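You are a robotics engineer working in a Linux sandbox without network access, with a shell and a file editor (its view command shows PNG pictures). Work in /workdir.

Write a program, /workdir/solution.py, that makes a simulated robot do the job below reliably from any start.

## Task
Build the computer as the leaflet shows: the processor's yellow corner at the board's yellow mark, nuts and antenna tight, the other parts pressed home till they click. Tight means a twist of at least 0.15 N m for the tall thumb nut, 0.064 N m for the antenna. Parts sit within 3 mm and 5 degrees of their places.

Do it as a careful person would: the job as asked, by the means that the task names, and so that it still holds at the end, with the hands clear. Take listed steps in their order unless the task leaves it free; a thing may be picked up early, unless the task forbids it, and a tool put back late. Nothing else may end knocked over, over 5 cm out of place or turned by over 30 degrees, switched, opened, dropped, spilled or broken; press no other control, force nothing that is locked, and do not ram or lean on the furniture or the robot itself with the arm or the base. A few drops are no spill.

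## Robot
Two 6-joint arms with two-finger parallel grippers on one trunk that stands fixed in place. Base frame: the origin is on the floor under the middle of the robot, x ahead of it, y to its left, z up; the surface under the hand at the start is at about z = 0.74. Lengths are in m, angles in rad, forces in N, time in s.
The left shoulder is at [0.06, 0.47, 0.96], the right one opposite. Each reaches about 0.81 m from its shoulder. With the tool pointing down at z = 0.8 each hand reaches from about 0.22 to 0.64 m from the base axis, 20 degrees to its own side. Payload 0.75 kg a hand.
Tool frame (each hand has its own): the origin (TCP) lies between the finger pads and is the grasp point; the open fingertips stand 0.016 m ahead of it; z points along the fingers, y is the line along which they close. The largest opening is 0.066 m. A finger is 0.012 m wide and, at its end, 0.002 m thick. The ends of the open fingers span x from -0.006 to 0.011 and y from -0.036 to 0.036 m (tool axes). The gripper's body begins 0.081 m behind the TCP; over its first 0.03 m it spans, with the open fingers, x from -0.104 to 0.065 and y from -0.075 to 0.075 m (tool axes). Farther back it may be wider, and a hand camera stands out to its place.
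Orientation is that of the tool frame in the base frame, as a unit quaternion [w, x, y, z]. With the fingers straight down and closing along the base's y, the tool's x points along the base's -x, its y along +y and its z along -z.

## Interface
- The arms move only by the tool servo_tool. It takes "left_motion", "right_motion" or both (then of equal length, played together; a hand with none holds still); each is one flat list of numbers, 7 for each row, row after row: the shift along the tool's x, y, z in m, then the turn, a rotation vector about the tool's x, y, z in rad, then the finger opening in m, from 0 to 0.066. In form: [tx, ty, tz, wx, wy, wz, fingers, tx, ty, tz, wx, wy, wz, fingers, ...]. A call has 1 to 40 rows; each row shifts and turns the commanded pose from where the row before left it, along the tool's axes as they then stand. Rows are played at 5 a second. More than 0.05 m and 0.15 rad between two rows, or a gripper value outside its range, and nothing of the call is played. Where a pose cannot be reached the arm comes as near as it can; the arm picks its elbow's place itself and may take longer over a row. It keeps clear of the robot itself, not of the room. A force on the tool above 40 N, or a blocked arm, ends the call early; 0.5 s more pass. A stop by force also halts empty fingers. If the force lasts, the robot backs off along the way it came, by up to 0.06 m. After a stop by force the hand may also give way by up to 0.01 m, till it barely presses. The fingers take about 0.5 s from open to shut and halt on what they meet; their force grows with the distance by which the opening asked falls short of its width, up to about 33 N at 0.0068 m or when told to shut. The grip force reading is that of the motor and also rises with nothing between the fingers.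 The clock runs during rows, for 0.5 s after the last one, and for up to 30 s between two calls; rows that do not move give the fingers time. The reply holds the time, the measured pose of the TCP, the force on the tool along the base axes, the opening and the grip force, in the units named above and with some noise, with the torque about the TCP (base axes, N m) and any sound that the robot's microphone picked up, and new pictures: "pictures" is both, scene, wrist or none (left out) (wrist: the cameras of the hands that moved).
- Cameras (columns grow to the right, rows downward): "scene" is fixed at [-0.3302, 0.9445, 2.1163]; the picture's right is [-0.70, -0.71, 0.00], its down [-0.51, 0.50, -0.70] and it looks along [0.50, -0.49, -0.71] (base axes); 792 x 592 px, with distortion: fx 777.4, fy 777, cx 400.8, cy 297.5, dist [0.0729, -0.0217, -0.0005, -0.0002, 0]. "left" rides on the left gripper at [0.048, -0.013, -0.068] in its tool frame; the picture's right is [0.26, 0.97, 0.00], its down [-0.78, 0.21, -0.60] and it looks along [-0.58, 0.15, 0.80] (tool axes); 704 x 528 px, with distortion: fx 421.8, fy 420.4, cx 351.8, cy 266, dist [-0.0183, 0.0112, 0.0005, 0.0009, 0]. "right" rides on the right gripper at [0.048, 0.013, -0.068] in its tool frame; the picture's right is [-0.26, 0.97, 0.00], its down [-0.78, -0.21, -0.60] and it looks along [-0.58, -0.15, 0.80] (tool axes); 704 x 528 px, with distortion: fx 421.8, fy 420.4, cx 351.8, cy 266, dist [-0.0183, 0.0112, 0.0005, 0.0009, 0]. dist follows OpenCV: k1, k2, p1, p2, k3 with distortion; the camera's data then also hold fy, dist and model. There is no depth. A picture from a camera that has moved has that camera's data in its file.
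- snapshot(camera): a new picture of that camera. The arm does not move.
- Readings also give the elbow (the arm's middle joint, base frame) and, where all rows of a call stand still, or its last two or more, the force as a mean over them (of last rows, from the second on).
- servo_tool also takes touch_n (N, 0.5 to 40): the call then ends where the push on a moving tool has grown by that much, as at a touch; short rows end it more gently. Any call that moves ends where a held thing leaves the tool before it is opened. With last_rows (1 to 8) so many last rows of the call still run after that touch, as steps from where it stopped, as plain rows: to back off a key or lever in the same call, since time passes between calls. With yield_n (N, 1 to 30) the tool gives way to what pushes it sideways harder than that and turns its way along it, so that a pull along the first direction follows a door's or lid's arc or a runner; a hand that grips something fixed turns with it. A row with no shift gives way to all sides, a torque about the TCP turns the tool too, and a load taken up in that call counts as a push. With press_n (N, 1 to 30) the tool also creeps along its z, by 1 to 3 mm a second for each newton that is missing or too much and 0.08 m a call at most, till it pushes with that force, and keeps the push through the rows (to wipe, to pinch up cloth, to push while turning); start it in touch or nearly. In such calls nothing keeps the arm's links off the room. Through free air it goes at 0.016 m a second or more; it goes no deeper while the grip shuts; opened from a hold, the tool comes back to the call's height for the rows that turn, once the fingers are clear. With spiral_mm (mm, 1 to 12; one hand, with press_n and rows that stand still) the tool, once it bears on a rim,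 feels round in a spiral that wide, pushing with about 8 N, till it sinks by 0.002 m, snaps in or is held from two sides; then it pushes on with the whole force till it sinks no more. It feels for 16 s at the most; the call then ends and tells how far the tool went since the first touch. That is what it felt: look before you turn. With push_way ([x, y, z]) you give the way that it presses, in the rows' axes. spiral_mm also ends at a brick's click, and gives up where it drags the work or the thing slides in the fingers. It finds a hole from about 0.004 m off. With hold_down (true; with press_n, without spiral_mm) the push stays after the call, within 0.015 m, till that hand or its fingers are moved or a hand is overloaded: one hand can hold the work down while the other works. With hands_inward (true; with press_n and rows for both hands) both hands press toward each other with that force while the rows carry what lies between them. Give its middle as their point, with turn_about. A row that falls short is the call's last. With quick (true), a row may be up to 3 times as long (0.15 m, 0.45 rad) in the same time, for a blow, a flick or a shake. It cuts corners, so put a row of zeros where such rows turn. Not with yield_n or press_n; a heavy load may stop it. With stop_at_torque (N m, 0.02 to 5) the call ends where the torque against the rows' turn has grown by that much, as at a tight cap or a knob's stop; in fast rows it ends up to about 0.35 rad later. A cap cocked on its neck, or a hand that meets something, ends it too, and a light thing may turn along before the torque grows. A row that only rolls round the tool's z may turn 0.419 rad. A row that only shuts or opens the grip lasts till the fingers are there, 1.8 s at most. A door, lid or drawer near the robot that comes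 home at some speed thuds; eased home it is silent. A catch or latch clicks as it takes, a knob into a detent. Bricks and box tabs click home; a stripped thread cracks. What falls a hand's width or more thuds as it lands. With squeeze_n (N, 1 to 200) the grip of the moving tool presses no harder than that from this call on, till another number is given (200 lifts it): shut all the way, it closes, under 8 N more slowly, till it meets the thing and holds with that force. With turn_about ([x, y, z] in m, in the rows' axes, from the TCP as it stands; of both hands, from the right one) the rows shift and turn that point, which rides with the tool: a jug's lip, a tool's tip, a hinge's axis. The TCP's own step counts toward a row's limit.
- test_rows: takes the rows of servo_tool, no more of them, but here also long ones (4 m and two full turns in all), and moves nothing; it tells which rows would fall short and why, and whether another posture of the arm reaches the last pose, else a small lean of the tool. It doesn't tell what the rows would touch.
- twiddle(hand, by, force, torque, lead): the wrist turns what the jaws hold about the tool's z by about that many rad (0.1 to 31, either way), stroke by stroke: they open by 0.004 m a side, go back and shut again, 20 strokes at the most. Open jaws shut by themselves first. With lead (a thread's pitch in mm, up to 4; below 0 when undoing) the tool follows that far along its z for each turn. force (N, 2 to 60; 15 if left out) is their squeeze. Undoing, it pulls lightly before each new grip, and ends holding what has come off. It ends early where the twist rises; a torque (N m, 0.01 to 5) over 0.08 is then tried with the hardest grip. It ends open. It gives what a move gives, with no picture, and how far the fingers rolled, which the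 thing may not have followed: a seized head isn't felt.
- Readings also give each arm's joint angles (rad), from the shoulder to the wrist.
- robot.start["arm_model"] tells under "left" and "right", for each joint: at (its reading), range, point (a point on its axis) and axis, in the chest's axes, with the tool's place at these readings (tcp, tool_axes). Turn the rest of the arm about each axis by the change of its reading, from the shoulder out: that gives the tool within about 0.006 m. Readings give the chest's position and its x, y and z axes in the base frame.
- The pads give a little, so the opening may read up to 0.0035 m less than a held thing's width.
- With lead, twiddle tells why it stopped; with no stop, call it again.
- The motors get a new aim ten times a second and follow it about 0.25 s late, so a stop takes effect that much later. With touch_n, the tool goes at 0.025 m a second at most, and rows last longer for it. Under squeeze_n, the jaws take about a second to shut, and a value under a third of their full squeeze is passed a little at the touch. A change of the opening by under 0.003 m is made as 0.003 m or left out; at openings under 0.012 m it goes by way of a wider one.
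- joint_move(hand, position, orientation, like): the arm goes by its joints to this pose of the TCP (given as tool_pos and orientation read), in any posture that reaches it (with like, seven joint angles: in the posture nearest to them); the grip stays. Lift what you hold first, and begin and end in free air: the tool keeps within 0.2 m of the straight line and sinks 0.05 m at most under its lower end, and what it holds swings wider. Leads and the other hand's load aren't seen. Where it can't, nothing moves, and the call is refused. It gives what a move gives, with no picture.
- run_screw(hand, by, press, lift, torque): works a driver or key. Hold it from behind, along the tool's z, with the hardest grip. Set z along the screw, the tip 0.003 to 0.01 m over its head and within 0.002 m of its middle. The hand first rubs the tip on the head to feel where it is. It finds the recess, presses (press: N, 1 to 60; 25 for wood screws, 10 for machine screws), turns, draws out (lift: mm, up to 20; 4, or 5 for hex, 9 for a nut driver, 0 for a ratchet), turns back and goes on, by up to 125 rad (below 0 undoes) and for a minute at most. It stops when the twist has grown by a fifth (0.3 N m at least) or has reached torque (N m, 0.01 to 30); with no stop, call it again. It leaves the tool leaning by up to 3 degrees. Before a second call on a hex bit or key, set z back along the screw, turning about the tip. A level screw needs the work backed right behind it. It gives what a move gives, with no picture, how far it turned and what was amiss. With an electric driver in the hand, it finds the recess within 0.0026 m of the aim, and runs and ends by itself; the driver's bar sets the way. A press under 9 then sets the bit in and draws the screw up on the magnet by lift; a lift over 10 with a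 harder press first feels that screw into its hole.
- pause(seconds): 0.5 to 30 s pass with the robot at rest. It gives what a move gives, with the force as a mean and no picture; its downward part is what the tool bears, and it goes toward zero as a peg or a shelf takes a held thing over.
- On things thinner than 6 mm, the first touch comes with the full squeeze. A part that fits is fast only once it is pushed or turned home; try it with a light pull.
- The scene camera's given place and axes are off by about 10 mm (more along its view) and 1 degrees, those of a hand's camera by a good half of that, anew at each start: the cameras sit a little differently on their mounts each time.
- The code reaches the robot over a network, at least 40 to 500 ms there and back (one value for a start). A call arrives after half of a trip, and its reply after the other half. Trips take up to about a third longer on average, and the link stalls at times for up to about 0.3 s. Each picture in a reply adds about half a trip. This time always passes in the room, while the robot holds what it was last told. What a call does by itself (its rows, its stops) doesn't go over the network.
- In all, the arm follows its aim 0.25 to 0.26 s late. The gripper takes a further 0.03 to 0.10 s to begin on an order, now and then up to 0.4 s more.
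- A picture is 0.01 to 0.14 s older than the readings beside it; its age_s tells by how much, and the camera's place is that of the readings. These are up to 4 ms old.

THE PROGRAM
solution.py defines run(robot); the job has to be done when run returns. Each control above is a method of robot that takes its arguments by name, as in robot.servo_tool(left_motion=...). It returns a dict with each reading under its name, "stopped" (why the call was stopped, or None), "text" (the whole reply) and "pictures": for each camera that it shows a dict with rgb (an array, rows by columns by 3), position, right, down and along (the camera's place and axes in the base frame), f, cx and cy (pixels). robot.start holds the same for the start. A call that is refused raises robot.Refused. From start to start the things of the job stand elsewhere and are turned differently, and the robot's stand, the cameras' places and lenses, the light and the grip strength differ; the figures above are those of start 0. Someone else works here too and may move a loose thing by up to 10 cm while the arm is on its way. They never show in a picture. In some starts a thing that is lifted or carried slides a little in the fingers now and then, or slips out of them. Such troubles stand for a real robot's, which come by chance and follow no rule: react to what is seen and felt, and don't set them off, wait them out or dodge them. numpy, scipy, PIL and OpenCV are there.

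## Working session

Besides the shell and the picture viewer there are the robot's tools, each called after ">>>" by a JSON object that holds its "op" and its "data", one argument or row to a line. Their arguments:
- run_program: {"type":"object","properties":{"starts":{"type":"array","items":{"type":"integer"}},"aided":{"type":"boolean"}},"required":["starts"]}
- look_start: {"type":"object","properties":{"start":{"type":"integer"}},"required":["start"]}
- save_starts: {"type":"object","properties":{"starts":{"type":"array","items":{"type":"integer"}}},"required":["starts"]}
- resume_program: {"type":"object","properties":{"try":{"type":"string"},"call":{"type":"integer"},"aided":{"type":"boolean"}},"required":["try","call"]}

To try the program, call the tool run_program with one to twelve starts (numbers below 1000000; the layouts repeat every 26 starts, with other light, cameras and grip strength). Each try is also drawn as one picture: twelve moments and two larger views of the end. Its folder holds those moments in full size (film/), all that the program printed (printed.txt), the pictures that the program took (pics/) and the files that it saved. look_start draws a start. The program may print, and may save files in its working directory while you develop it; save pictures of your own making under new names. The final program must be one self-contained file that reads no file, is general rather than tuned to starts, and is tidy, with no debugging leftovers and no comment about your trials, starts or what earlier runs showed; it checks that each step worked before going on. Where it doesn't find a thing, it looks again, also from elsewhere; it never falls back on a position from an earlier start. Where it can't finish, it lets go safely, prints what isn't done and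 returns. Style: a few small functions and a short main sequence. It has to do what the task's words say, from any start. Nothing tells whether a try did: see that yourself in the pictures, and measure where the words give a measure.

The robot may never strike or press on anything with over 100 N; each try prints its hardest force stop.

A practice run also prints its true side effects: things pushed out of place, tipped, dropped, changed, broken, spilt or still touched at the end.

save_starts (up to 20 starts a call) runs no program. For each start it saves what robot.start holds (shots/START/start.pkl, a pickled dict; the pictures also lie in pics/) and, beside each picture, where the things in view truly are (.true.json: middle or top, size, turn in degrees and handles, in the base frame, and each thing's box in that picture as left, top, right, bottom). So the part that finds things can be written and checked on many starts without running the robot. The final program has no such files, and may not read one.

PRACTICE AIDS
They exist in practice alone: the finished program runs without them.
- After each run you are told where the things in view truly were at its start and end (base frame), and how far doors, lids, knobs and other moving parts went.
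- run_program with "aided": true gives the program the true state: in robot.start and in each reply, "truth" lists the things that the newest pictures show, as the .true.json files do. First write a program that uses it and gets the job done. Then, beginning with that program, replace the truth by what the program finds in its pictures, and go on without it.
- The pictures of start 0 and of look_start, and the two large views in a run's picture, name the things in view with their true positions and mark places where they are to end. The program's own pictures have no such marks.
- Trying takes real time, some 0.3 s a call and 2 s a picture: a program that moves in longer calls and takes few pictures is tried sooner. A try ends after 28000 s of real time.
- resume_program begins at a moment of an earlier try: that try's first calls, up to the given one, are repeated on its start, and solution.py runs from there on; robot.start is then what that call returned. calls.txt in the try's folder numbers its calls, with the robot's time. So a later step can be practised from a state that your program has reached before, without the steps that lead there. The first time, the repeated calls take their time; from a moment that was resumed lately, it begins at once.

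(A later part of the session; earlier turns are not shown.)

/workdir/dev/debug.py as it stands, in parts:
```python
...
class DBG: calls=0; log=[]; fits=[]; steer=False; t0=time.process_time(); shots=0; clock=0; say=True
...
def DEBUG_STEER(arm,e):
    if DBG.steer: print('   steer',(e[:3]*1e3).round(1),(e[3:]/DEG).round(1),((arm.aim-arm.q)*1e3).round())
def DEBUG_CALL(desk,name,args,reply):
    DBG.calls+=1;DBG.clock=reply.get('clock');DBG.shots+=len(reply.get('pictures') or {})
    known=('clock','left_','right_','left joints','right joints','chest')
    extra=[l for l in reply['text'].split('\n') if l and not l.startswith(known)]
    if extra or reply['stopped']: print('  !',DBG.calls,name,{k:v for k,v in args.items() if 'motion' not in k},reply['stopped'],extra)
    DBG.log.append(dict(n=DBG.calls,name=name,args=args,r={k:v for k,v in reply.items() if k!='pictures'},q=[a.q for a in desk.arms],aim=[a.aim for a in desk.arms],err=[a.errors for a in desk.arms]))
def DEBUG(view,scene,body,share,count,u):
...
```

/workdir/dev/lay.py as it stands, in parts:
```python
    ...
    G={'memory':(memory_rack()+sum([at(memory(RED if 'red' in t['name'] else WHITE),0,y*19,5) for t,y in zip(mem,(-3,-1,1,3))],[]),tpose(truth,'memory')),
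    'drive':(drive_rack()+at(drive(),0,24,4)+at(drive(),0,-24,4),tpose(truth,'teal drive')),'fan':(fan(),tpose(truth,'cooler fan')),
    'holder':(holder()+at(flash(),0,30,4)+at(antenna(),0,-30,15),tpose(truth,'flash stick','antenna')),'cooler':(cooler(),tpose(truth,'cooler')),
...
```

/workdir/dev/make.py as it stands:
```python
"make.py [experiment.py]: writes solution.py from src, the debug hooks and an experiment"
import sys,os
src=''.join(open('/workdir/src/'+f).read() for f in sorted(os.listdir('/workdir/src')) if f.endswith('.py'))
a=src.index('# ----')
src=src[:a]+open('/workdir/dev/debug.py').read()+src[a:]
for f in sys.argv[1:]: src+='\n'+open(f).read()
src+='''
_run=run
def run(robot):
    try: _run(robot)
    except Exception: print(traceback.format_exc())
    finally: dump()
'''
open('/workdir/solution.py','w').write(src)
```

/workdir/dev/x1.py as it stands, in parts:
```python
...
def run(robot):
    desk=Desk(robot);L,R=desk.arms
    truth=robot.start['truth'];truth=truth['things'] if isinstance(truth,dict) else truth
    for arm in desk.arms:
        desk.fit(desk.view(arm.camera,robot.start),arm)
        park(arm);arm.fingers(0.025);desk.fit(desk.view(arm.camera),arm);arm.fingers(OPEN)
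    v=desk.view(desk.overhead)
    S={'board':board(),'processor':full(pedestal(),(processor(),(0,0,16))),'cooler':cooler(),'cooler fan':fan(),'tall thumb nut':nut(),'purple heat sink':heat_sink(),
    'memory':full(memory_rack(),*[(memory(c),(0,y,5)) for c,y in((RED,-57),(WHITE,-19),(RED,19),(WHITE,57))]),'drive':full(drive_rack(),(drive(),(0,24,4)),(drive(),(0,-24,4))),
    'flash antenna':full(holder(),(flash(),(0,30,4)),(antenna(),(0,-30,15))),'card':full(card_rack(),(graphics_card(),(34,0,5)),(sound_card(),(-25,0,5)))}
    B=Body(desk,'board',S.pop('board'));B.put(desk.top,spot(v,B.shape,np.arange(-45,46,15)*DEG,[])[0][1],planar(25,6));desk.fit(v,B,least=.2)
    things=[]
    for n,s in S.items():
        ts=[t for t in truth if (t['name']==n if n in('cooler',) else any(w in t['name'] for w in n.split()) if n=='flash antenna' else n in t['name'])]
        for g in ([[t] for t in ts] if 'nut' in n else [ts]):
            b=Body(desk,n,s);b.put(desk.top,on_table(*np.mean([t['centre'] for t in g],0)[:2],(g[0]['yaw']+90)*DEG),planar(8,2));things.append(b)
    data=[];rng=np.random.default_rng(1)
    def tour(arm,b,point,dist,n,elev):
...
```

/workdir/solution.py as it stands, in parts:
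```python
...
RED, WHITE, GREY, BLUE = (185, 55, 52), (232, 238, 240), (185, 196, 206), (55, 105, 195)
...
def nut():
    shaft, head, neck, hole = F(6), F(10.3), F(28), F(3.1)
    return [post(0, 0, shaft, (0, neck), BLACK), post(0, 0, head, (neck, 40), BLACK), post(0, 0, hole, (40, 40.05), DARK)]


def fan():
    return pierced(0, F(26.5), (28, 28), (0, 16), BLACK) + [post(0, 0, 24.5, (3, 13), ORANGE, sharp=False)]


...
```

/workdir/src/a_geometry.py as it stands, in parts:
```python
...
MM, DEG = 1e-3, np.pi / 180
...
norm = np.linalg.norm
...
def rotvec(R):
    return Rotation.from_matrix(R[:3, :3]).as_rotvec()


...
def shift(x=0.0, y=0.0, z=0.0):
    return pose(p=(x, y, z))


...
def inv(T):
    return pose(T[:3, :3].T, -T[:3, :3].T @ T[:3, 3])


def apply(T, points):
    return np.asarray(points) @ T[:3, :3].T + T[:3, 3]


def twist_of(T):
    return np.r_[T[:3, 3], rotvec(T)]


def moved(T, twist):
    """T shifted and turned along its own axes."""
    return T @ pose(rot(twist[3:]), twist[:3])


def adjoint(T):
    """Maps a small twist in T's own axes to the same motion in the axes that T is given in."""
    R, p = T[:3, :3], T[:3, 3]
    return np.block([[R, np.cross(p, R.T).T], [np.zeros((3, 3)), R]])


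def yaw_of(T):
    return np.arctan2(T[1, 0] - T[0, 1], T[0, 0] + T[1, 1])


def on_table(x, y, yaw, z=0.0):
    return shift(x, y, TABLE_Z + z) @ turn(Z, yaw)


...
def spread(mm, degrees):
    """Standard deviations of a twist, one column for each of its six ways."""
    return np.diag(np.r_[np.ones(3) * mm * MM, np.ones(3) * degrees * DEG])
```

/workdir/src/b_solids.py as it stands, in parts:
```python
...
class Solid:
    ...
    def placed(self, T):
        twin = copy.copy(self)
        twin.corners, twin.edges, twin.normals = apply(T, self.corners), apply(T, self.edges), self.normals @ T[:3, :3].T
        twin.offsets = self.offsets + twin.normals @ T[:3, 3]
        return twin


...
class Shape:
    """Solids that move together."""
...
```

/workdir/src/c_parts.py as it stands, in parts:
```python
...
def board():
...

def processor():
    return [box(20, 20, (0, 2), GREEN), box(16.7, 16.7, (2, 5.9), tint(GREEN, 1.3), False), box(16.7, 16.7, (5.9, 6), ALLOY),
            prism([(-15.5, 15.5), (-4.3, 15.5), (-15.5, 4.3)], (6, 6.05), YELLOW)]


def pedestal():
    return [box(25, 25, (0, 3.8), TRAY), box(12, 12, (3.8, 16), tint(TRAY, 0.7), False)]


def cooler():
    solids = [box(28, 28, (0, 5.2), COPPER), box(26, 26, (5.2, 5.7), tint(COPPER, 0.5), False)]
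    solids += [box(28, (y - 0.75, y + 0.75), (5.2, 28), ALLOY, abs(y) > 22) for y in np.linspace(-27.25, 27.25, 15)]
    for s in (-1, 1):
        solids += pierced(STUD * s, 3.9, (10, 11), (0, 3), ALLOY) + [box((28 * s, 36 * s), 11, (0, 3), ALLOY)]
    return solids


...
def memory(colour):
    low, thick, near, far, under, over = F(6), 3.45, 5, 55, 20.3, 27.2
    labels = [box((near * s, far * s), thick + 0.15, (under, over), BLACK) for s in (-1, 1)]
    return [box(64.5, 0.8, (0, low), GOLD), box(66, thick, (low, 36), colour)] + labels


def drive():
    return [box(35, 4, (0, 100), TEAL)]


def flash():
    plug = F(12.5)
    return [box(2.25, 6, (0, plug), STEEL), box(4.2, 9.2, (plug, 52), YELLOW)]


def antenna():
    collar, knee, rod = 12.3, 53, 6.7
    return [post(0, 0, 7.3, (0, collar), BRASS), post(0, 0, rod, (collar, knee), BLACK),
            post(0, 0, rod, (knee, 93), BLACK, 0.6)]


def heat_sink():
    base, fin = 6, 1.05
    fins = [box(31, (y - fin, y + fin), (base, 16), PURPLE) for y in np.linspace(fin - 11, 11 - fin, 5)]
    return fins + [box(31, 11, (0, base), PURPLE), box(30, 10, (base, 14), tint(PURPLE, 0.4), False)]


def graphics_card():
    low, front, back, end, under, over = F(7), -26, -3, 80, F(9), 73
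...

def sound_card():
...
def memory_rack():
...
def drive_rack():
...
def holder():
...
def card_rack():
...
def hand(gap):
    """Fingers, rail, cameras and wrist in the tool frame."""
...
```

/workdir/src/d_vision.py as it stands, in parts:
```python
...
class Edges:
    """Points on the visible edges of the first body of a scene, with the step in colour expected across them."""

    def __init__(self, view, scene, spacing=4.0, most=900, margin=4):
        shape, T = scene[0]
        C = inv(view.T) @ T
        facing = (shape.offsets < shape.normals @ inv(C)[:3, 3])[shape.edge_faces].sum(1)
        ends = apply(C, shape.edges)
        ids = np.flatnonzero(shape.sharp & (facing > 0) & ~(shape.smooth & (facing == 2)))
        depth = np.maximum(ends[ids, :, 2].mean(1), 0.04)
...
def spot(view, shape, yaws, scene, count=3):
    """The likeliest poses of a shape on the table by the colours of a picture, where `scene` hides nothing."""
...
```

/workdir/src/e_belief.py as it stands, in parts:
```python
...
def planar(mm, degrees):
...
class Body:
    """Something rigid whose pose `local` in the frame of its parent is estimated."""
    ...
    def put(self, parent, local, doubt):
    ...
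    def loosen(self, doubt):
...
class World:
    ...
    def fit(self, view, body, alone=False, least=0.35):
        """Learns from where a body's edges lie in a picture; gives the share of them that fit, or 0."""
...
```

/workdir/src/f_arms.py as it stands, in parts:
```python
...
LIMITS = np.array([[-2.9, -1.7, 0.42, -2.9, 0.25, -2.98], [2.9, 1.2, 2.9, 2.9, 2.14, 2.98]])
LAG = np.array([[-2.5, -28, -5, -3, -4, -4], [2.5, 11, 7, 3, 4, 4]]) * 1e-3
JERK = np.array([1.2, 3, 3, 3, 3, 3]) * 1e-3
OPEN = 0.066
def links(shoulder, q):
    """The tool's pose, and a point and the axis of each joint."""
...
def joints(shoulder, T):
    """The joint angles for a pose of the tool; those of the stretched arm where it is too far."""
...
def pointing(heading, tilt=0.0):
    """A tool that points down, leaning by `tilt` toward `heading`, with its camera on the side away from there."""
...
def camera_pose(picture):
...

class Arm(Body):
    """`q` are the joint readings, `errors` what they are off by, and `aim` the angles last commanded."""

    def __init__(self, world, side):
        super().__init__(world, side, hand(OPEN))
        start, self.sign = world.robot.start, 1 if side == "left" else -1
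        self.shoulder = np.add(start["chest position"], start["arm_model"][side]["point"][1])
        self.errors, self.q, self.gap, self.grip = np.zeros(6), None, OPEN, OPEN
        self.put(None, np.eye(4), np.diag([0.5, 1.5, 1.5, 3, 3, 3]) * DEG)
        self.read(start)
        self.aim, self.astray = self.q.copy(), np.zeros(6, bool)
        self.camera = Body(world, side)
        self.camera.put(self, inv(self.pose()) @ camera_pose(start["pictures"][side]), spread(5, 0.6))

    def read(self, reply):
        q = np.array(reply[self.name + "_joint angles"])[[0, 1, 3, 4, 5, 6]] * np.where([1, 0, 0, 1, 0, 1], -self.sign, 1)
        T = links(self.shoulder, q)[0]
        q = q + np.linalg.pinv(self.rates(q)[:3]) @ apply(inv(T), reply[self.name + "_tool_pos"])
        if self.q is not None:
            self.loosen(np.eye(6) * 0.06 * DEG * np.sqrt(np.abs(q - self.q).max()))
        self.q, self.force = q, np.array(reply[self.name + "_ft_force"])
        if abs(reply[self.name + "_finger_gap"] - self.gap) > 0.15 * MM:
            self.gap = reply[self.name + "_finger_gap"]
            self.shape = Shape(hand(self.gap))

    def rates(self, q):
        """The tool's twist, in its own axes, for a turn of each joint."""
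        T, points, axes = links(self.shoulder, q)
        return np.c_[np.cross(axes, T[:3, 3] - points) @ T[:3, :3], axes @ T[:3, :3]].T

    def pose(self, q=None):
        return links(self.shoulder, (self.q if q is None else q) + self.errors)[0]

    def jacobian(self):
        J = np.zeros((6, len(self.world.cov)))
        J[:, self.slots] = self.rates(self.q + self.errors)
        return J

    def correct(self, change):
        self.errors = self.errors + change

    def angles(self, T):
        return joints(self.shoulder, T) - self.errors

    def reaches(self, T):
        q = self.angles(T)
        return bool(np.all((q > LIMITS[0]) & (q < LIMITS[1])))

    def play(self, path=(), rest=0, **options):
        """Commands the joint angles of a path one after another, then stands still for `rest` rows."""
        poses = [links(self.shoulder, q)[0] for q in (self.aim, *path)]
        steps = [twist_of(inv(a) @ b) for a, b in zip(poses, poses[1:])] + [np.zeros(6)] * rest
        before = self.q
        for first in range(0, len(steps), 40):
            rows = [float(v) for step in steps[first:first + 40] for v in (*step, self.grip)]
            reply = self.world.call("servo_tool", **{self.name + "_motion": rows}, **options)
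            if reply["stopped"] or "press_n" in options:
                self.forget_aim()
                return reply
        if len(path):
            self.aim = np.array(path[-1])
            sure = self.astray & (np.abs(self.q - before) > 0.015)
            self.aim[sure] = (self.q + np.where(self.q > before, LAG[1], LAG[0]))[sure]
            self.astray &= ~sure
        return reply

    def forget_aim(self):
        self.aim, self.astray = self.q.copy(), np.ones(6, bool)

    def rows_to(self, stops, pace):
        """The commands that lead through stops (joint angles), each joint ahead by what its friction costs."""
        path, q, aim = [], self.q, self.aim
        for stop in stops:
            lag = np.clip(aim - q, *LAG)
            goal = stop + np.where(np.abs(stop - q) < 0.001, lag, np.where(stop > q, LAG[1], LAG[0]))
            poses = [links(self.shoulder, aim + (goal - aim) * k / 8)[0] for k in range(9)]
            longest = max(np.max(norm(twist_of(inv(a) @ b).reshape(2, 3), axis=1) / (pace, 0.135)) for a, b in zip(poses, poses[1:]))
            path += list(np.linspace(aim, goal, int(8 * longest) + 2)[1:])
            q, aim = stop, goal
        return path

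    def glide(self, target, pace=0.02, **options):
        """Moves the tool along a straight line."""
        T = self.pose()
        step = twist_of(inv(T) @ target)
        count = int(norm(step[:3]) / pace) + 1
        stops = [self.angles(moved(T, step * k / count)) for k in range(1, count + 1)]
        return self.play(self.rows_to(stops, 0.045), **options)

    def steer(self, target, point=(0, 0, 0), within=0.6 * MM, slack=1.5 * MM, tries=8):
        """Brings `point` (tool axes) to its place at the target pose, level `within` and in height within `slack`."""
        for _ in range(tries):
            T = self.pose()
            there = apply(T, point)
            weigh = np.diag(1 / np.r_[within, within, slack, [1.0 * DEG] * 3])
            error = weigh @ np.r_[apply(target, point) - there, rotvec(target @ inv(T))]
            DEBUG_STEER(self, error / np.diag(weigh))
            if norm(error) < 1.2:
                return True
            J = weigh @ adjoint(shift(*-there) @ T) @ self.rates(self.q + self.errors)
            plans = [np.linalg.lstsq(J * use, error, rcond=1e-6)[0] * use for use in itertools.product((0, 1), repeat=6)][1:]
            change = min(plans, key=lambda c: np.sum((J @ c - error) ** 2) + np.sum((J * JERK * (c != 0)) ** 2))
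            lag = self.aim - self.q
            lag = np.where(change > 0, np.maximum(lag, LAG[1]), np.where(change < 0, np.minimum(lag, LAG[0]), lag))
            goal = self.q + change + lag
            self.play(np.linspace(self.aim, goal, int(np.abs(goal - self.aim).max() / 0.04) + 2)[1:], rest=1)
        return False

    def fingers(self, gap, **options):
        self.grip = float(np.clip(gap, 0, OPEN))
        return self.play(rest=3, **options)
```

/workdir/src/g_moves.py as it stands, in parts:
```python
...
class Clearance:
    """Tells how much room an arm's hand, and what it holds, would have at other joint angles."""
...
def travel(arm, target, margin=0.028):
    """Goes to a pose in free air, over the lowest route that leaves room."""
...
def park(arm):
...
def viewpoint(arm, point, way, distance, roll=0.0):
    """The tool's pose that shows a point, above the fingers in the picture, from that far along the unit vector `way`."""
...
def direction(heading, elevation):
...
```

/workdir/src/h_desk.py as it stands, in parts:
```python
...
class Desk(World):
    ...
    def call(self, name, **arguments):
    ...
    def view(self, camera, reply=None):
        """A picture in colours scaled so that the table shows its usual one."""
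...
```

View /workdir/dev/s.png

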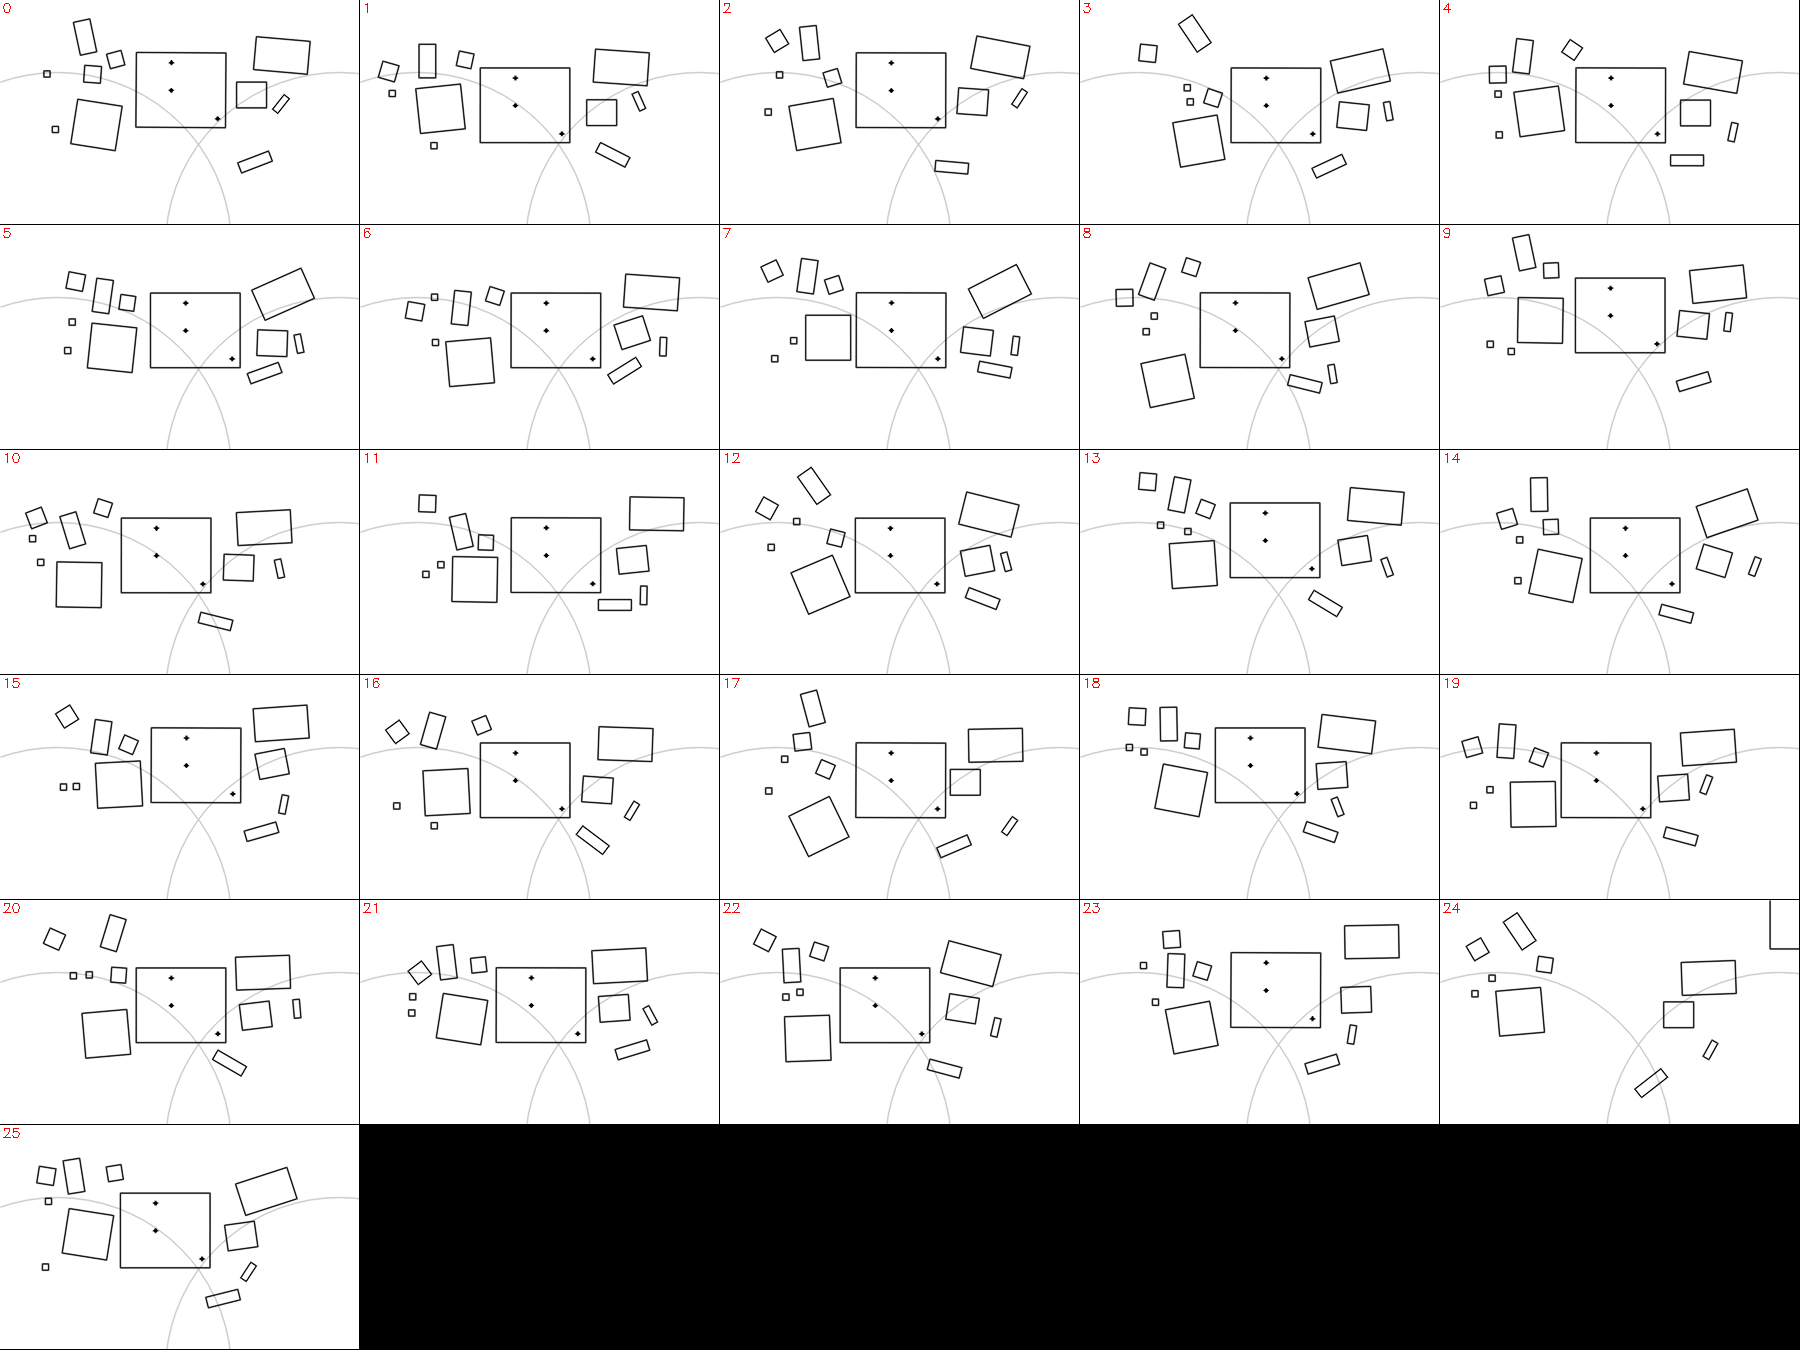

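```bash
cd /workdir && python3 - <<'E'
s=open('src/f_arms.py').read()
a=s.index('class Arm(Body):')
s=s[:a]+'''class Arm(Body):
    """`q` are the joint readings, `errors` what they are off by, and `lag` how far the command is ahead of them."""

    def __init__(self, world, side):
        self.stand = Body(world, side)
        self.stand.put(None, np.eye(4), spread(1.5, 0.02))
        super().__init__(world, side, hand(OPEN))
        start, self.sign = world.robot.start, 1 if side == "left" else -1
        self.shoulder = np.add(start["chest position"], start["arm_model"][side]["point"][1])
        self.errors, self.lag, self.q, self.gap, self.grip = np.zeros(6), LAG.mean(0), None, OPEN, OPEN
        self.put(self.stand, np.eye(4), np.diag([1, 1, 1, 3.5, 2.5, 3.5]) * DEG)
        self.read(start)
        self.camera = Body(world, side)
        self.camera.put(self, inv(self.pose()) @ camera_pose(start["pictures"][side]), spread(4, 0.5))

    def read(self, reply):
        q = np.array(reply[self.name + "_joint angles"])[[0, 1, 3, 4, 5, 6]] * np.where([1, 0, 0, 1, 0, 1], -self.sign, 1)
        T = links(self.shoulder, q)[0]
        q = q + np.linalg.pinv(self.rates(q)[:3]) @ apply(inv(T), reply[self.name + "_tool_pos"])
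        if self.q is not None:
            self.loosen(np.eye(6) * 0.05 * DEG * np.sqrt(np.abs(q - self.q).max()))
        self.q, self.force = q, np.array(reply[self.name + "_ft_force"])
        if abs(reply[self.name + "_finger_gap"] - self.gap) > 0.15 * MM:
            self.gap = reply[self.name + "_finger_gap"]
            self.shape = Shape(hand(self.gap))

    def rates(self, q):
        """The tool's twist, in its own axes, for a turn of each joint."""
        T, points, axes = links(self.shoulder, q)
        return np.c_[np.cross(axes, T[:3, 3] - points) @ T[:3, :3], axes @ T[:3, :3]].T

    def pose(self, q=None):
        return self.stand.local @ links(self.shoulder, (self.q if q is None else q) + self.errors)[0]

    def jacobian(self):
        J = adjoint(inv(self.pose()) @ self.stand.local) @ self.stand.jacobian()
        J[:, self.slots] = self.rates(self.q + self.errors)
        return J

    def correct(self, change):
        self.errors = self.errors + change

    def angles(self, T):
        return joints(self.shoulder, inv(self.stand.local) @ T) - self.errors

    def reaches(self, T):
        q = self.angles(T)
        return bool(np.all((q > LIMITS[0]) & (q < LIMITS[1])))

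    def play(self, path=(), rest=0, **options):
        """Commands the joint angles of a path one after another, then stands still for `rest` rows."""
        aims, q = [self.q + self.lag, *path], self.q
        poses = [links(self.shoulder, aim)[0] for aim in aims]
        steps = [twist_of(inv(a) @ b) for a, b in zip(poses, poses[1:])] + [np.zeros(6)] * rest
        for aim in aims:
            q = np.clip(q, aim - LAG[1], aim - LAG[0])
        self.lag = aims[-1] - q
        for first in range(0, len(steps), 40):
            rows = [float(v) for step in steps[first:first + 40] for v in (*step, self.grip)]
            reply = self.world.call("servo_tool", **{self.name + "_motion": rows}, **options)
            if reply["stopped"]:
                break
        return reply

    def rows_to(self, stops, pace=0.04):
        """The commands that lead through stops (joint angles), each joint ahead by what its friction costs."""
        path, q, aim = [], self.q, self.q + self.lag
        for stop in stops:
            goal = stop + np.where(np.abs(stop - q) < 0.001, aim - q, np.where(stop > q, LAG[1], LAG[0]))
            poses = [links(self.shoulder, aim + (goal - aim) * k / 8)[0] for k in range(9)]
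            longest = max(np.max(norm(twist_of(inv(a) @ b).reshape(2, 3), axis=1) / (pace, 0.135)) for a, b in zip(poses, poses[1:]))
            path += list(np.linspace(aim, goal, int(8 * longest) + 2)[1:])
            q, aim = stop, goal
        return path

    def glide(self, target, pace=0.015, **options):
        """Moves the tool along a straight line."""
        T = self.pose()
        step = twist_of(inv(T) @ target)
        count = int(norm(step[:3]) / pace) + 1
        return self.play(self.rows_to([self.angles(moved(T, step * k / count)) for k in range(1, count + 1)]), **options)

    def steer(self, target, point=(0, 0, 0), within=0.6 * MM, slack=1.5 * MM, tries=8):
        """Brings `point` (tool axes) to its place at the target pose, level `within` and in height within `slack`."""
        for _ in range(tries):
            T = self.pose()
            there = apply(T, point)
            weigh = np.diag(1 / np.r_[within, within, slack, [1.0 * DEG] * 3])
            error = weigh @ np.r_[apply(target, point) - there, rotvec(target @ inv(T))]
            DEBUG_STEER(self, error / np.diag(weigh))
            if norm(error) < 1.2:
                return True
            J = weigh @ adjoint(shift(*-there) @ T) @ self.rates(self.q + self.errors)
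            plans = [np.linalg.lstsq(J * use, error, rcond=1e-6)[0] * use for use in itertools.product((0, 1), repeat=6)][1:]
            change = min(plans, key=lambda c: np.sum((J @ c - error) ** 2) + np.sum((J * JERK * (c != 0)) ** 2))
            aim = self.q + self.lag
            goal = self.q + change + np.where(change > 0, LAG[1], np.where(change < 0, LAG[0], self.lag))
            self.play(np.linspace(aim, goal, int(np.abs(goal - aim).max() / 0.04) + 2)[1:], rest=1)
        return False

    def fingers(self, gap, **options):
        self.grip = float(np.clip(gap, 0, OPEN))
        return self.play(rest=3, **options)
'''
s=s.replace("LAG = np.array([[-2.5, -28, -5, -3, -4, -4], [2.5, 11, 7, 3, 4, 4]]) * 1e-3","LAG = np.array([[-2, -22, -4, -2.5, -3, -3], [2, 9, 6, 2.5, 3, 3]]) * 1e-3")
open('src/f_arms.py','w').write(s)
s=open('dev/debug.py').read()
s=s.replace("((arm.aim-arm.q)*1e3).round()","((arm.q-getattr(arm,'q0',arm.q))*1e3).round(),(arm.lag*1e3).round());arm.q0=arm.q").replace("aim=[a.aim for a in desk.arms]","lag=[a.lag for a in desk.arms]")
open('dev/debug.py','w').write(s)
E
cat > dev/setup0.py <<'E'
def full(base,*kids): return base+[s.placed(shift(*np.array(p)*MM)) for k,p in kids for s in k]
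def setup(robot,arms=(0,1)):
    desk=Desk(robot)
    truth=robot.start['truth'];truth=truth['things'] if isinstance(truth,dict) else truth
    for arm in desk.arms:
        desk.fit(desk.view(arm.camera,robot.start),arm)
        park(arm);arm.fingers(0.025);desk.fit(desk.view(arm.camera),arm);arm.fingers(OPEN)
    v=desk.view(desk.overhead)
    S={'processor':full(pedestal(),(processor(),(0,0,16))),'cooler':cooler(),'cooler fan':fan(),'tall thumb nut':nut(),'purple heat sink':heat_sink(),
    'memory':full(memory_rack(),*[(memory(c),(0,y,5)) for c,y in((RED,-57),(WHITE,-19),(RED,19),(WHITE,57))]),'drive':full(drive_rack(),(drive(),(0,24,4)),(drive(),(0,-24,4))),
    'flash antenna':full(holder(),(flash(),(0,30,4)),(antenna(),(0,-30,15))),'card':full(card_rack(),(graphics_card(),(26,0,5)),(sound_card(),(-36,0,5)))}
    B=Body(desk,'board',board());B.put(desk.top,spot(v,B.shape,np.arange(-45,46,15)*DEG,[])[0][1],planar(25,6));desk.fit(v,B,least=.2)
    things={'board':B}
    for n,s in S.items():
        ts=[t for t in truth if (t['name']==n if n in('cooler',) else any(w in t['name'] for w in n.split()) if n=='flash antenna' else n in t['name'])]
        for i,g in enumerate([[t] for t in ts] if 'nut' in n else [ts]):
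            b=Body(desk,n,s);b.put(desk.top,on_table(*np.mean([t['centre'] for t in g],0)[:2],(g[0]['yaw']+90)*DEG)@shift(.011*(n=='card')),planar(4,2));things[n+'2'*i]=b
    for k in arms:
        arm=desk.arms[k]
        for h,e,d,r in ((160,60,.33,0),(110,70,.25,40),(190,45,.25,-30),(140,80,.2,-40)):
            T=viewpoint(arm,apply(B.pose(),(-.08,arm.sign*.04-.02,.015)),direction(h*DEG*arm.sign,e*DEG),d,r*DEG)
            if arm.reaches(T) and Clearance(arm)(arm.angles(T))>.03: travel(arm,T);w=desk.view(arm.camera);desk.fit(w,B)
        print(arm.name,arm.errors/DEG,np.sqrt(np.diag(desk.cov)[arm.slots])/DEG,B.pose()[:3,3],yaw_of(B.pose())/DEG)
        park(arm)
    return desk,things
def st(tag,arm,r=None): print(tag,'t',DBG.clock,'p',(arm.pose()[:3,3]*1e3).round(1),'dq',((arm.q-getattr(arm,'q1',arm.q))*1e3).round(),'F',arm.force,'gap',round(arm.gap*1e3,1));arm.q1=arm.q
E
cat > dev/x2.py <<'E'
def run(robot):
    DBG.draw=False
    desk,S=setup(robot);L,R=desk.arms;B=S['board'];DBG.say=False
    for y in (.3,.15,0,-.05):
        for z in (.8,.95):
          for h in (0,np.pi):
            T=shift(.3,y,z)@pointing(h*.8);C=links(L.shoulder,L.q+L.lag)[0]
            rows=[*twist_of(inv(C)@T),.066]+[*(T[:3,:3].T@(-.015*X)),0,0,0,.066]*14
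            r=robot.test_rows(left_motion=[float(v) for v in rows]);print(y,z,round(h),r['text'][:150].replace('\n',' '))
    DBG.steer=True
    for k in range(6):
        T=shift(.36+.015*k,.08+.02*(k%3),.86)@pointing(.1*k,.1*(k%3))
        travel(L,shift(z=.04)@T);L.glide(T);print('target',k);L.steer(T,(0,0,.03),.4*MM)
    DBG.steer=False
    P=B.pose()@shift(-.125,-.02,.0193)
    T=P@pointing(0,.35)@shift(z=-.0176)
    travel(L,shift(z=.04)@T);L.glide(shift(z=.012)@T);st('over',L);print('expected',T[:3,3])
    L.glide(shift(z=-.025)@L.pose(),.003,touch_n=5);st('touch',L)
    L.play(rest=3);st('rest',L)
    down=[float(v) for v in L.pose()[:3,:3].T@-Z]
    L.play(rest=15,press_n=12,push_way=down);st('press',L)
    L.play(rest=3);st('rest',L)
    L.play(rest=10,press_n=12,push_way=down,hold_down=True);st('press hold',L)
    L.play(rest=3);st('rest',L)
    rows=[float(v) for v in [*(L.pose()[:3,:3].T@(-.006*X)),0,0,0,.066]*10]
    desk.call('servo_tool',left_motion=rows,press_n=12,push_way=down);st('drag',L)
    for k in range(3): L.glide(shift(z=.02)@L.pose());st('lift',L)
    B.loosen(planar(30,5));travel(L,viewpoint(L,apply(B.pose(),(-.1,0,.015)),direction(2.6,1.1),.25));a=B.pose();print(desk.fit(desk.view(L.camera),B),twist_of(inv(a)@B.pose()))
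    park(L)
E
python3 dev/make.py dev/setup0.py dev/x2.py && cat dev/fake.py
```

```text
"a crude stand-in robot for syntax checks: perfect kinematics, start pictures"
import sys,pickle,runpy,os,json,numpy as np
sys.path.insert(0,'/workdir/dev');import kin
n=sys.argv[1] if len(sys.argv)>1 else 0
class Rob:
    Refused=RuntimeError
    def __init__(s):
        s.start=pickle.load(open(f'/workdir/shots/{n}/start.pkl','rb'));s.start['truth']=json.load(open(f'/workdir/shots/{n}/pics/000_scene.true.json'))['things'];s.r=dict(s.start);s.T={k:kin.reading(s.r,k) for k in('left','right')}
    def servo_tool(s,**k):
        for side in s.T:
            for row in np.reshape(k.get(side+'_motion',[]),(-1,7)):
                assert np.linalg.norm(row[:3])<=.05 and np.linalg.norm(row[3:6])<=.15,row
                s.T[side]=s.T[side]@kin.pose(kin.rot(row[3:6]),row[:3]);s.r[side+'_finger_gap']=row[6]
            q=kin.ik(side,s.T[side])*([-1,1,1,-1,1,-1] if side=='left' else 1);s.r[side+'_joint angles']=np.insert(q,2,0);s.r[side+'_tool_pos']=s.T[side][:3,3]
        return dict(s.r)
    def __getattr__(s,n): return lambda **k: dict(s.r)
os.makedirs('/tmp/w',exist_ok=True);os.chdir('/tmp/w');runpy.run_path('/workdir/solution.py')['run'](Rob())
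```

>>> {"op": "run_program", "data": {
  "starts": [3],
  "aided": true
}}

```text
start 3: the program crashed; ended at 0 s after 0 calls; force stops 0; side effects: none; picture: runs/010_start3/film.png
truly, at the start (base frame, m): processor middle [0.555, 0.218, 0.759], turned -108.0 degrees; cooler middle [0.77, 0.279, 0.754], turned -56.0 degrees; tall thumb nut middle [0.589, 0.304, 0.76], turned -99.0 degrees; tall thumb nut middle [0.542, 0.294, 0.76], turned -79.0 degrees; cooler fan middle [0.704, 0.435, 0.748], turned -96.0 degrees; red memory stick middle [0.408, 0.284, 0.763], turned -80.0 degrees; white memory stick middle [0.401, 0.322, 0.763], turned -80.0 degrees; white memory stick middle [0.415, 0.247, 0.763], turned -80.0 degrees; red memory stick middle [0.421, 0.209, 0.763], turned -80.0 degrees; graphics card middle [0.658, -0.27, 0.782], turned -77.0 degrees; sound card middle [0.61, -0.281, 0.773], turned -77.0 degrees; teal drive middle [0.497, -0.225, 0.794], turned -96.0 degrees; teal drive middle [0.492, -0.272, 0.794], turned -96.0 degrees; purple heat sink middle [0.511, -0.366, 0.748], turned -80.0 degrees; yellow flash stick middle [0.315, -0.142, 0.77], turned -65.0 degrees; antenna middle [0.34, -0.196, 0.801], turned -65.0 degrees
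truly, at the end (base frame, m): processor middle [0.555, 0.218, 0.759], turned -108.0 degrees; cooler middle [0.77, 0.279, 0.754], turned -56.0 degrees; tall thumb nut middle [0.589, 0.304, 0.76], turned -99.0 degrees; tall thumb nut middle [0.542, 0.294, 0.76], turned -79.0 degrees; cooler fan middle [0.704, 0.435, 0.748], turned -96.0 degrees; red memory stick middle [0.408, 0.284, 0.763], turned -80.0 degrees; white memory stick middle [0.401, 0.322, 0.763], turned -80.0 degrees; white memory stick middle [0.415, 0.247, 0.763], turned -80.0 degrees; red memory stick middle [0.421, 0.209, 0.763], turned -80.0 degrees; graphics card middle [0.658, -0.27, 0.782], turned -77.0 degrees; sound card middle [0.61, -0.281, 0.773], turned -77.0 degrees; teal drive middle [0.497, -0.225, 0.794], turned -96.0 degrees; teal drive middle [0.492, -0.272, 0.794], turned -96.0 degrees; purple heat sink middle [0.511, -0.366, 0.748], turned -80.0 degrees; yellow flash stick middle [0.315, -0.142, 0.77], turned -65.0 degrees; antenna middle [0.34, -0.196, 0.801], turned -65.0 degrees
Traceback (most recent call last):
  File "solution.py", line 26
    if DBG.steer: print('   steer',(e[:3]*1e3).round(1),(e[3:]/DEG).round(1),((arm.q-getattr(arm,'q0',arm.q))*1e3).round(),(arm.lag*1e3).round());arm.q0=arm.q)
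                                                                                                                                                              ^
SyntaxError: unmatched ')'
```

```bash
cd /workdir && sed -i 's/;arm.q0=arm.q)/;arm.q0=arm.q/' dev/debug.py && sed -i "s/    def __getattr__/    def test_rows(s,**k): return dict(text='')\n    def __getattr__/" dev/fake.py && python3 dev/make.py dev/setup0.py dev/x2.py && timeout 500 python3 dev/fake.py 3 | tail -12
```

```text
touch t 0.0 p [417.3  23.6 759.8] dq [ -0.  47.   0.  13. -44. -21.] F [ 0.   0.1 -0.2] gap 66.0
rest t 0.0 p [417.3  23.6 759.8] dq [0. 0. 0. 0. 0. 0.] F [ 0.   0.1 -0.2] gap 66.0
press t 0.0 p [417.3  23.6 759.8] dq [0. 0. 0. 0. 0. 0.] F [ 0.   0.1 -0.2] gap 66.0
rest t 0.0 p [417.3  23.6 759.8] dq [0. 0. 0. 0. 0. 0.] F [ 0.   0.1 -0.2] gap 66.0
press hold t 0.0 p [417.3  23.6 759.8] dq [0. 0. 0. 0. 0. 0.] F [ 0.   0.1 -0.2] gap 66.0
rest t 0.0 p [417.3  23.6 759.8] dq [0. 0. 0. 0. 0. 0.] F [ 0.   0.1 -0.2] gap 66.0
drag t 0.0 p [357.3  23.6 759.8] dq [-100.  -94.  192.   44.  -59. -152.] F [ 0.   0.1 -0.2] gap 66.0
lift t 0.0 p [358.8  19.8 796. ] dq [  0. -71.   0. -19.  42.  27.] F [ 0.   0.1 -0.2] gap 66.0
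lift t 0.0 p [360.2  17.1 818.8] dq [ -0. -36. -17. -13.  40.  21.] F [ 0.   0.1 -0.2] gap 66.0
lift t 0.0 p [360.1  17.1 838.8] dq [ -0. -33. -13. -13.  43.  21.] F [ 0.   0.1 -0.2] gap 66.0
0.0 [0. 0. 0. 0. 0. 0.]
calls 99 pictures 297 clock 0.0 cpu 5
```

>>> {"op": "run_program", "data": {
  "starts": [3],
  "aided": true
}}

```text
start 3: the program ran to its end; ended at 145 s after 105 calls; force stops 0; side effects: none; picture: runs/011_start3/film.png
truly, at the start (base frame, m): processor middle [0.555, 0.218, 0.759], turned -108.0 degrees; cooler middle [0.77, 0.279, 0.754], turned -56.0 degrees; tall thumb nut middle [0.589, 0.304, 0.76], turned -99.0 degrees; tall thumb nut middle [0.542, 0.294, 0.76], turned -79.0 degrees; cooler fan middle [0.704, 0.435, 0.748], turned -96.0 degrees; red memory stick middle [0.408, 0.284, 0.763], turned -80.0 degrees; white memory stick middle [0.401, 0.322, 0.763], turned -80.0 degrees; white memory stick middle [0.415, 0.247, 0.763], turned -80.0 degrees; red memory stick middle [0.421, 0.209, 0.763], turned -80.0 degrees; graphics card middle [0.658, -0.27, 0.782], turned -77.0 degrees; sound card middle [0.61, -0.281, 0.773], turned -77.0 degrees; teal drive middle [0.497, -0.225, 0.794], turned -96.0 degrees; teal drive middle [0.492, -0.272, 0.794], turned -96.0 degrees; purple heat sink middle [0.511, -0.366, 0.748], turned -80.0 degrees; yellow flash stick middle [0.315, -0.142, 0.77], turned -65.0 degrees; antenna middle [0.34, -0.196, 0.801], turned -65.0 degrees
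truly, at the end (base frame, m): processor middle [0.555, 0.218, 0.759], turned -108.0 degrees; cooler middle [0.77, 0.279, 0.754], turned -56.0 degrees; tall thumb nut middle [0.589, 0.304, 0.76], turned -99.0 degrees; tall thumb nut middle [0.542, 0.294, 0.76], turned -79.0 degrees; cooler fan middle [0.704, 0.435, 0.748], turned -96.0 degrees; white memory stick middle [0.401, 0.322, 0.763], turned -80.0 degrees; white memory stick middle [0.415, 0.247, 0.763], turned -80.0 degrees; red memory stick middle [0.421, 0.209, 0.763], turned -80.0 degrees; graphics card middle [0.658, -0.27, 0.782], turned -77.0 degrees; sound card middle [0.61, -0.281, 0.773], turned -77.0 degrees; teal drive middle [0.497, -0.225, 0.794], turned -96.0 degrees; teal drive middle [0.492, -0.272, 0.794], turned -96.0 degrees; purple heat sink middle [0.511, -0.366, 0.748], turned -80.0 degrees; yellow flash stick middle [0.315, -0.142, 0.77], turned -65.0 degrees; antenna middle [0.34, -0.196, 0.801], turned -65.0 degrees; memory holder middle [0.411, 0.266, 0.75], turned -80.0 degrees
.2 -0.7  3.3] [-0.1 -0.4  0. ] [-2. -0. -0. 11. -0.  3.] [  2. -22.   6.   3.  -3.   3.]
   steer [-0.4  0.1 -1. ] [0.1 0.  0.2] [-1. -8.  0.  2.  0.  2.] [  2. -22.   6.   3.  -3.   3.]
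target 5
   steer [-1.4 -0.  -6.5] [0.4 0.3 0.1] [  11.  -31.   48.  112.  -33. -138.] [ 2.  9.  6.  3. -3. -3.]
   steer [-0.6 -2.   0.1] [-0.3  0.   0. ] [-0. 11.  4.  5. -3. -5.] [-2.  9.  6.  3. -3. -3.]
   steer [ 1.3 -0.5  1.2] [-0.4 -0.   0.2] [-5.  2.  1.  0.  0. -2.] [-2.  9.  6.  3. -3. -3.]
   steer [0.7 0.2 1. ] [-0.2  0.2  0. ] [-1. -0.  0.  2. -4. -5.] [-2.  9.  6.  3. -3. -3.]
   steer [0.8 0.1 1.3] [-0.2  0.2  0. ] [-0.  1.  0. -0. -0.  0.] [-2.  9.  6.  3. -3. -3.]
   steer [0.8 0.1 1.5] [-0.2  0.2  0. ] [ 0.  0. -0. -0. -0.  0.] [-2.  9.  6.  3. -3. -3.]
   steer [-0.5 -0.7  1.5] [-0.6  0.7 -0.1] [-2.  1. -0. 12. -0. -9.] [-2.  9.  6.  3. -3. -3.]
   steer [-0.5 -0.6  1.7] [-0.6  0.7 -0.1] [-0.  0. -0.  1. -0.  0.] [-2.  9.  6.  3. -3. -3.]
over t 118.9 p [445.6  21.9 784. ] dq [0. 0. 0. 0. 0. 0.] F [-7.1 10.1  3.3] gap 65.9
expected [0.447 0.022 0.776]
  ! 76 servo_tool {'touch_n': 5} stopped in row 5 (left hand): the force on the tool changed by as much as was asked; the commanded pose now lies on the row's line, as far along as the tool got ["stopped in row 5 (left hand): the force on the tool changed by as much as was asked; the commanded pose now lies on the row's line, as far along as the tool got"]
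touch t 120.7 p [447.   20.4 778.7] dq [ -0.  11.  -2.   7. -17. -11.] F [-2.7  3.8 -0.6] gap 65.9
rest t 122.0 p [447.   20.4 778.7] dq [0. 0. 0. 0. 0. 0.] F [-2.6  4.   0.9] gap 65.9
press t 125.7 p [450.5  16.7 779. ] dq [ -1.   5.  -7.  14. -17.  -5.] F [-12.2  14.1  15.4] gap 65.9
rest t 127.0 p [450.7  16.6 779. ] dq [ 0.  0.  0. -0. -1.  0.] F [-10.5  13.1  14.8] gap 65.9
press hold t 129.8 p [450.9  16.3 779. ] dq [-0.  1. -2.  0.  0.  0.] F [-6.8  8.4 15.2] gap 65.9
rest t 131.2 p [451.   16.2 779. ] dq [ 0.  0. -0.  0. -0.  0.] F [-7.1  7.9 15.1] gap 65.9
drag t 133.9 p [407.   13.6 775.4] dq [ -77.  -80.  183.   73.  -82. -141.] F [ 5.2 -2.  16.1] gap 65.9
lift t 135.1 p [390.3  14.1 773.4] dq [-18.  -8.  13. -40.  31.  -2.] F [ 2.8 -7.1 -7.2] gap 65.9
lift t 136.3 p [390.3  14.2 794.5] dq [  0. -40.   0. -12.  35.  16.] F [ 5.7 -8.6 -5.8] gap 65.9
lift t 137.4 p [389.1  16.2 812. ] dq [  1. -34.  -0. -13.  38.  21.] F [ 1.1 -1.  -7. ] gap 65.9
0.881835542333553 [-0.001  0.    -0.    -0.     0.    -0.001]
calls 88 pictures 8 clock 144.6 cpu 3
```

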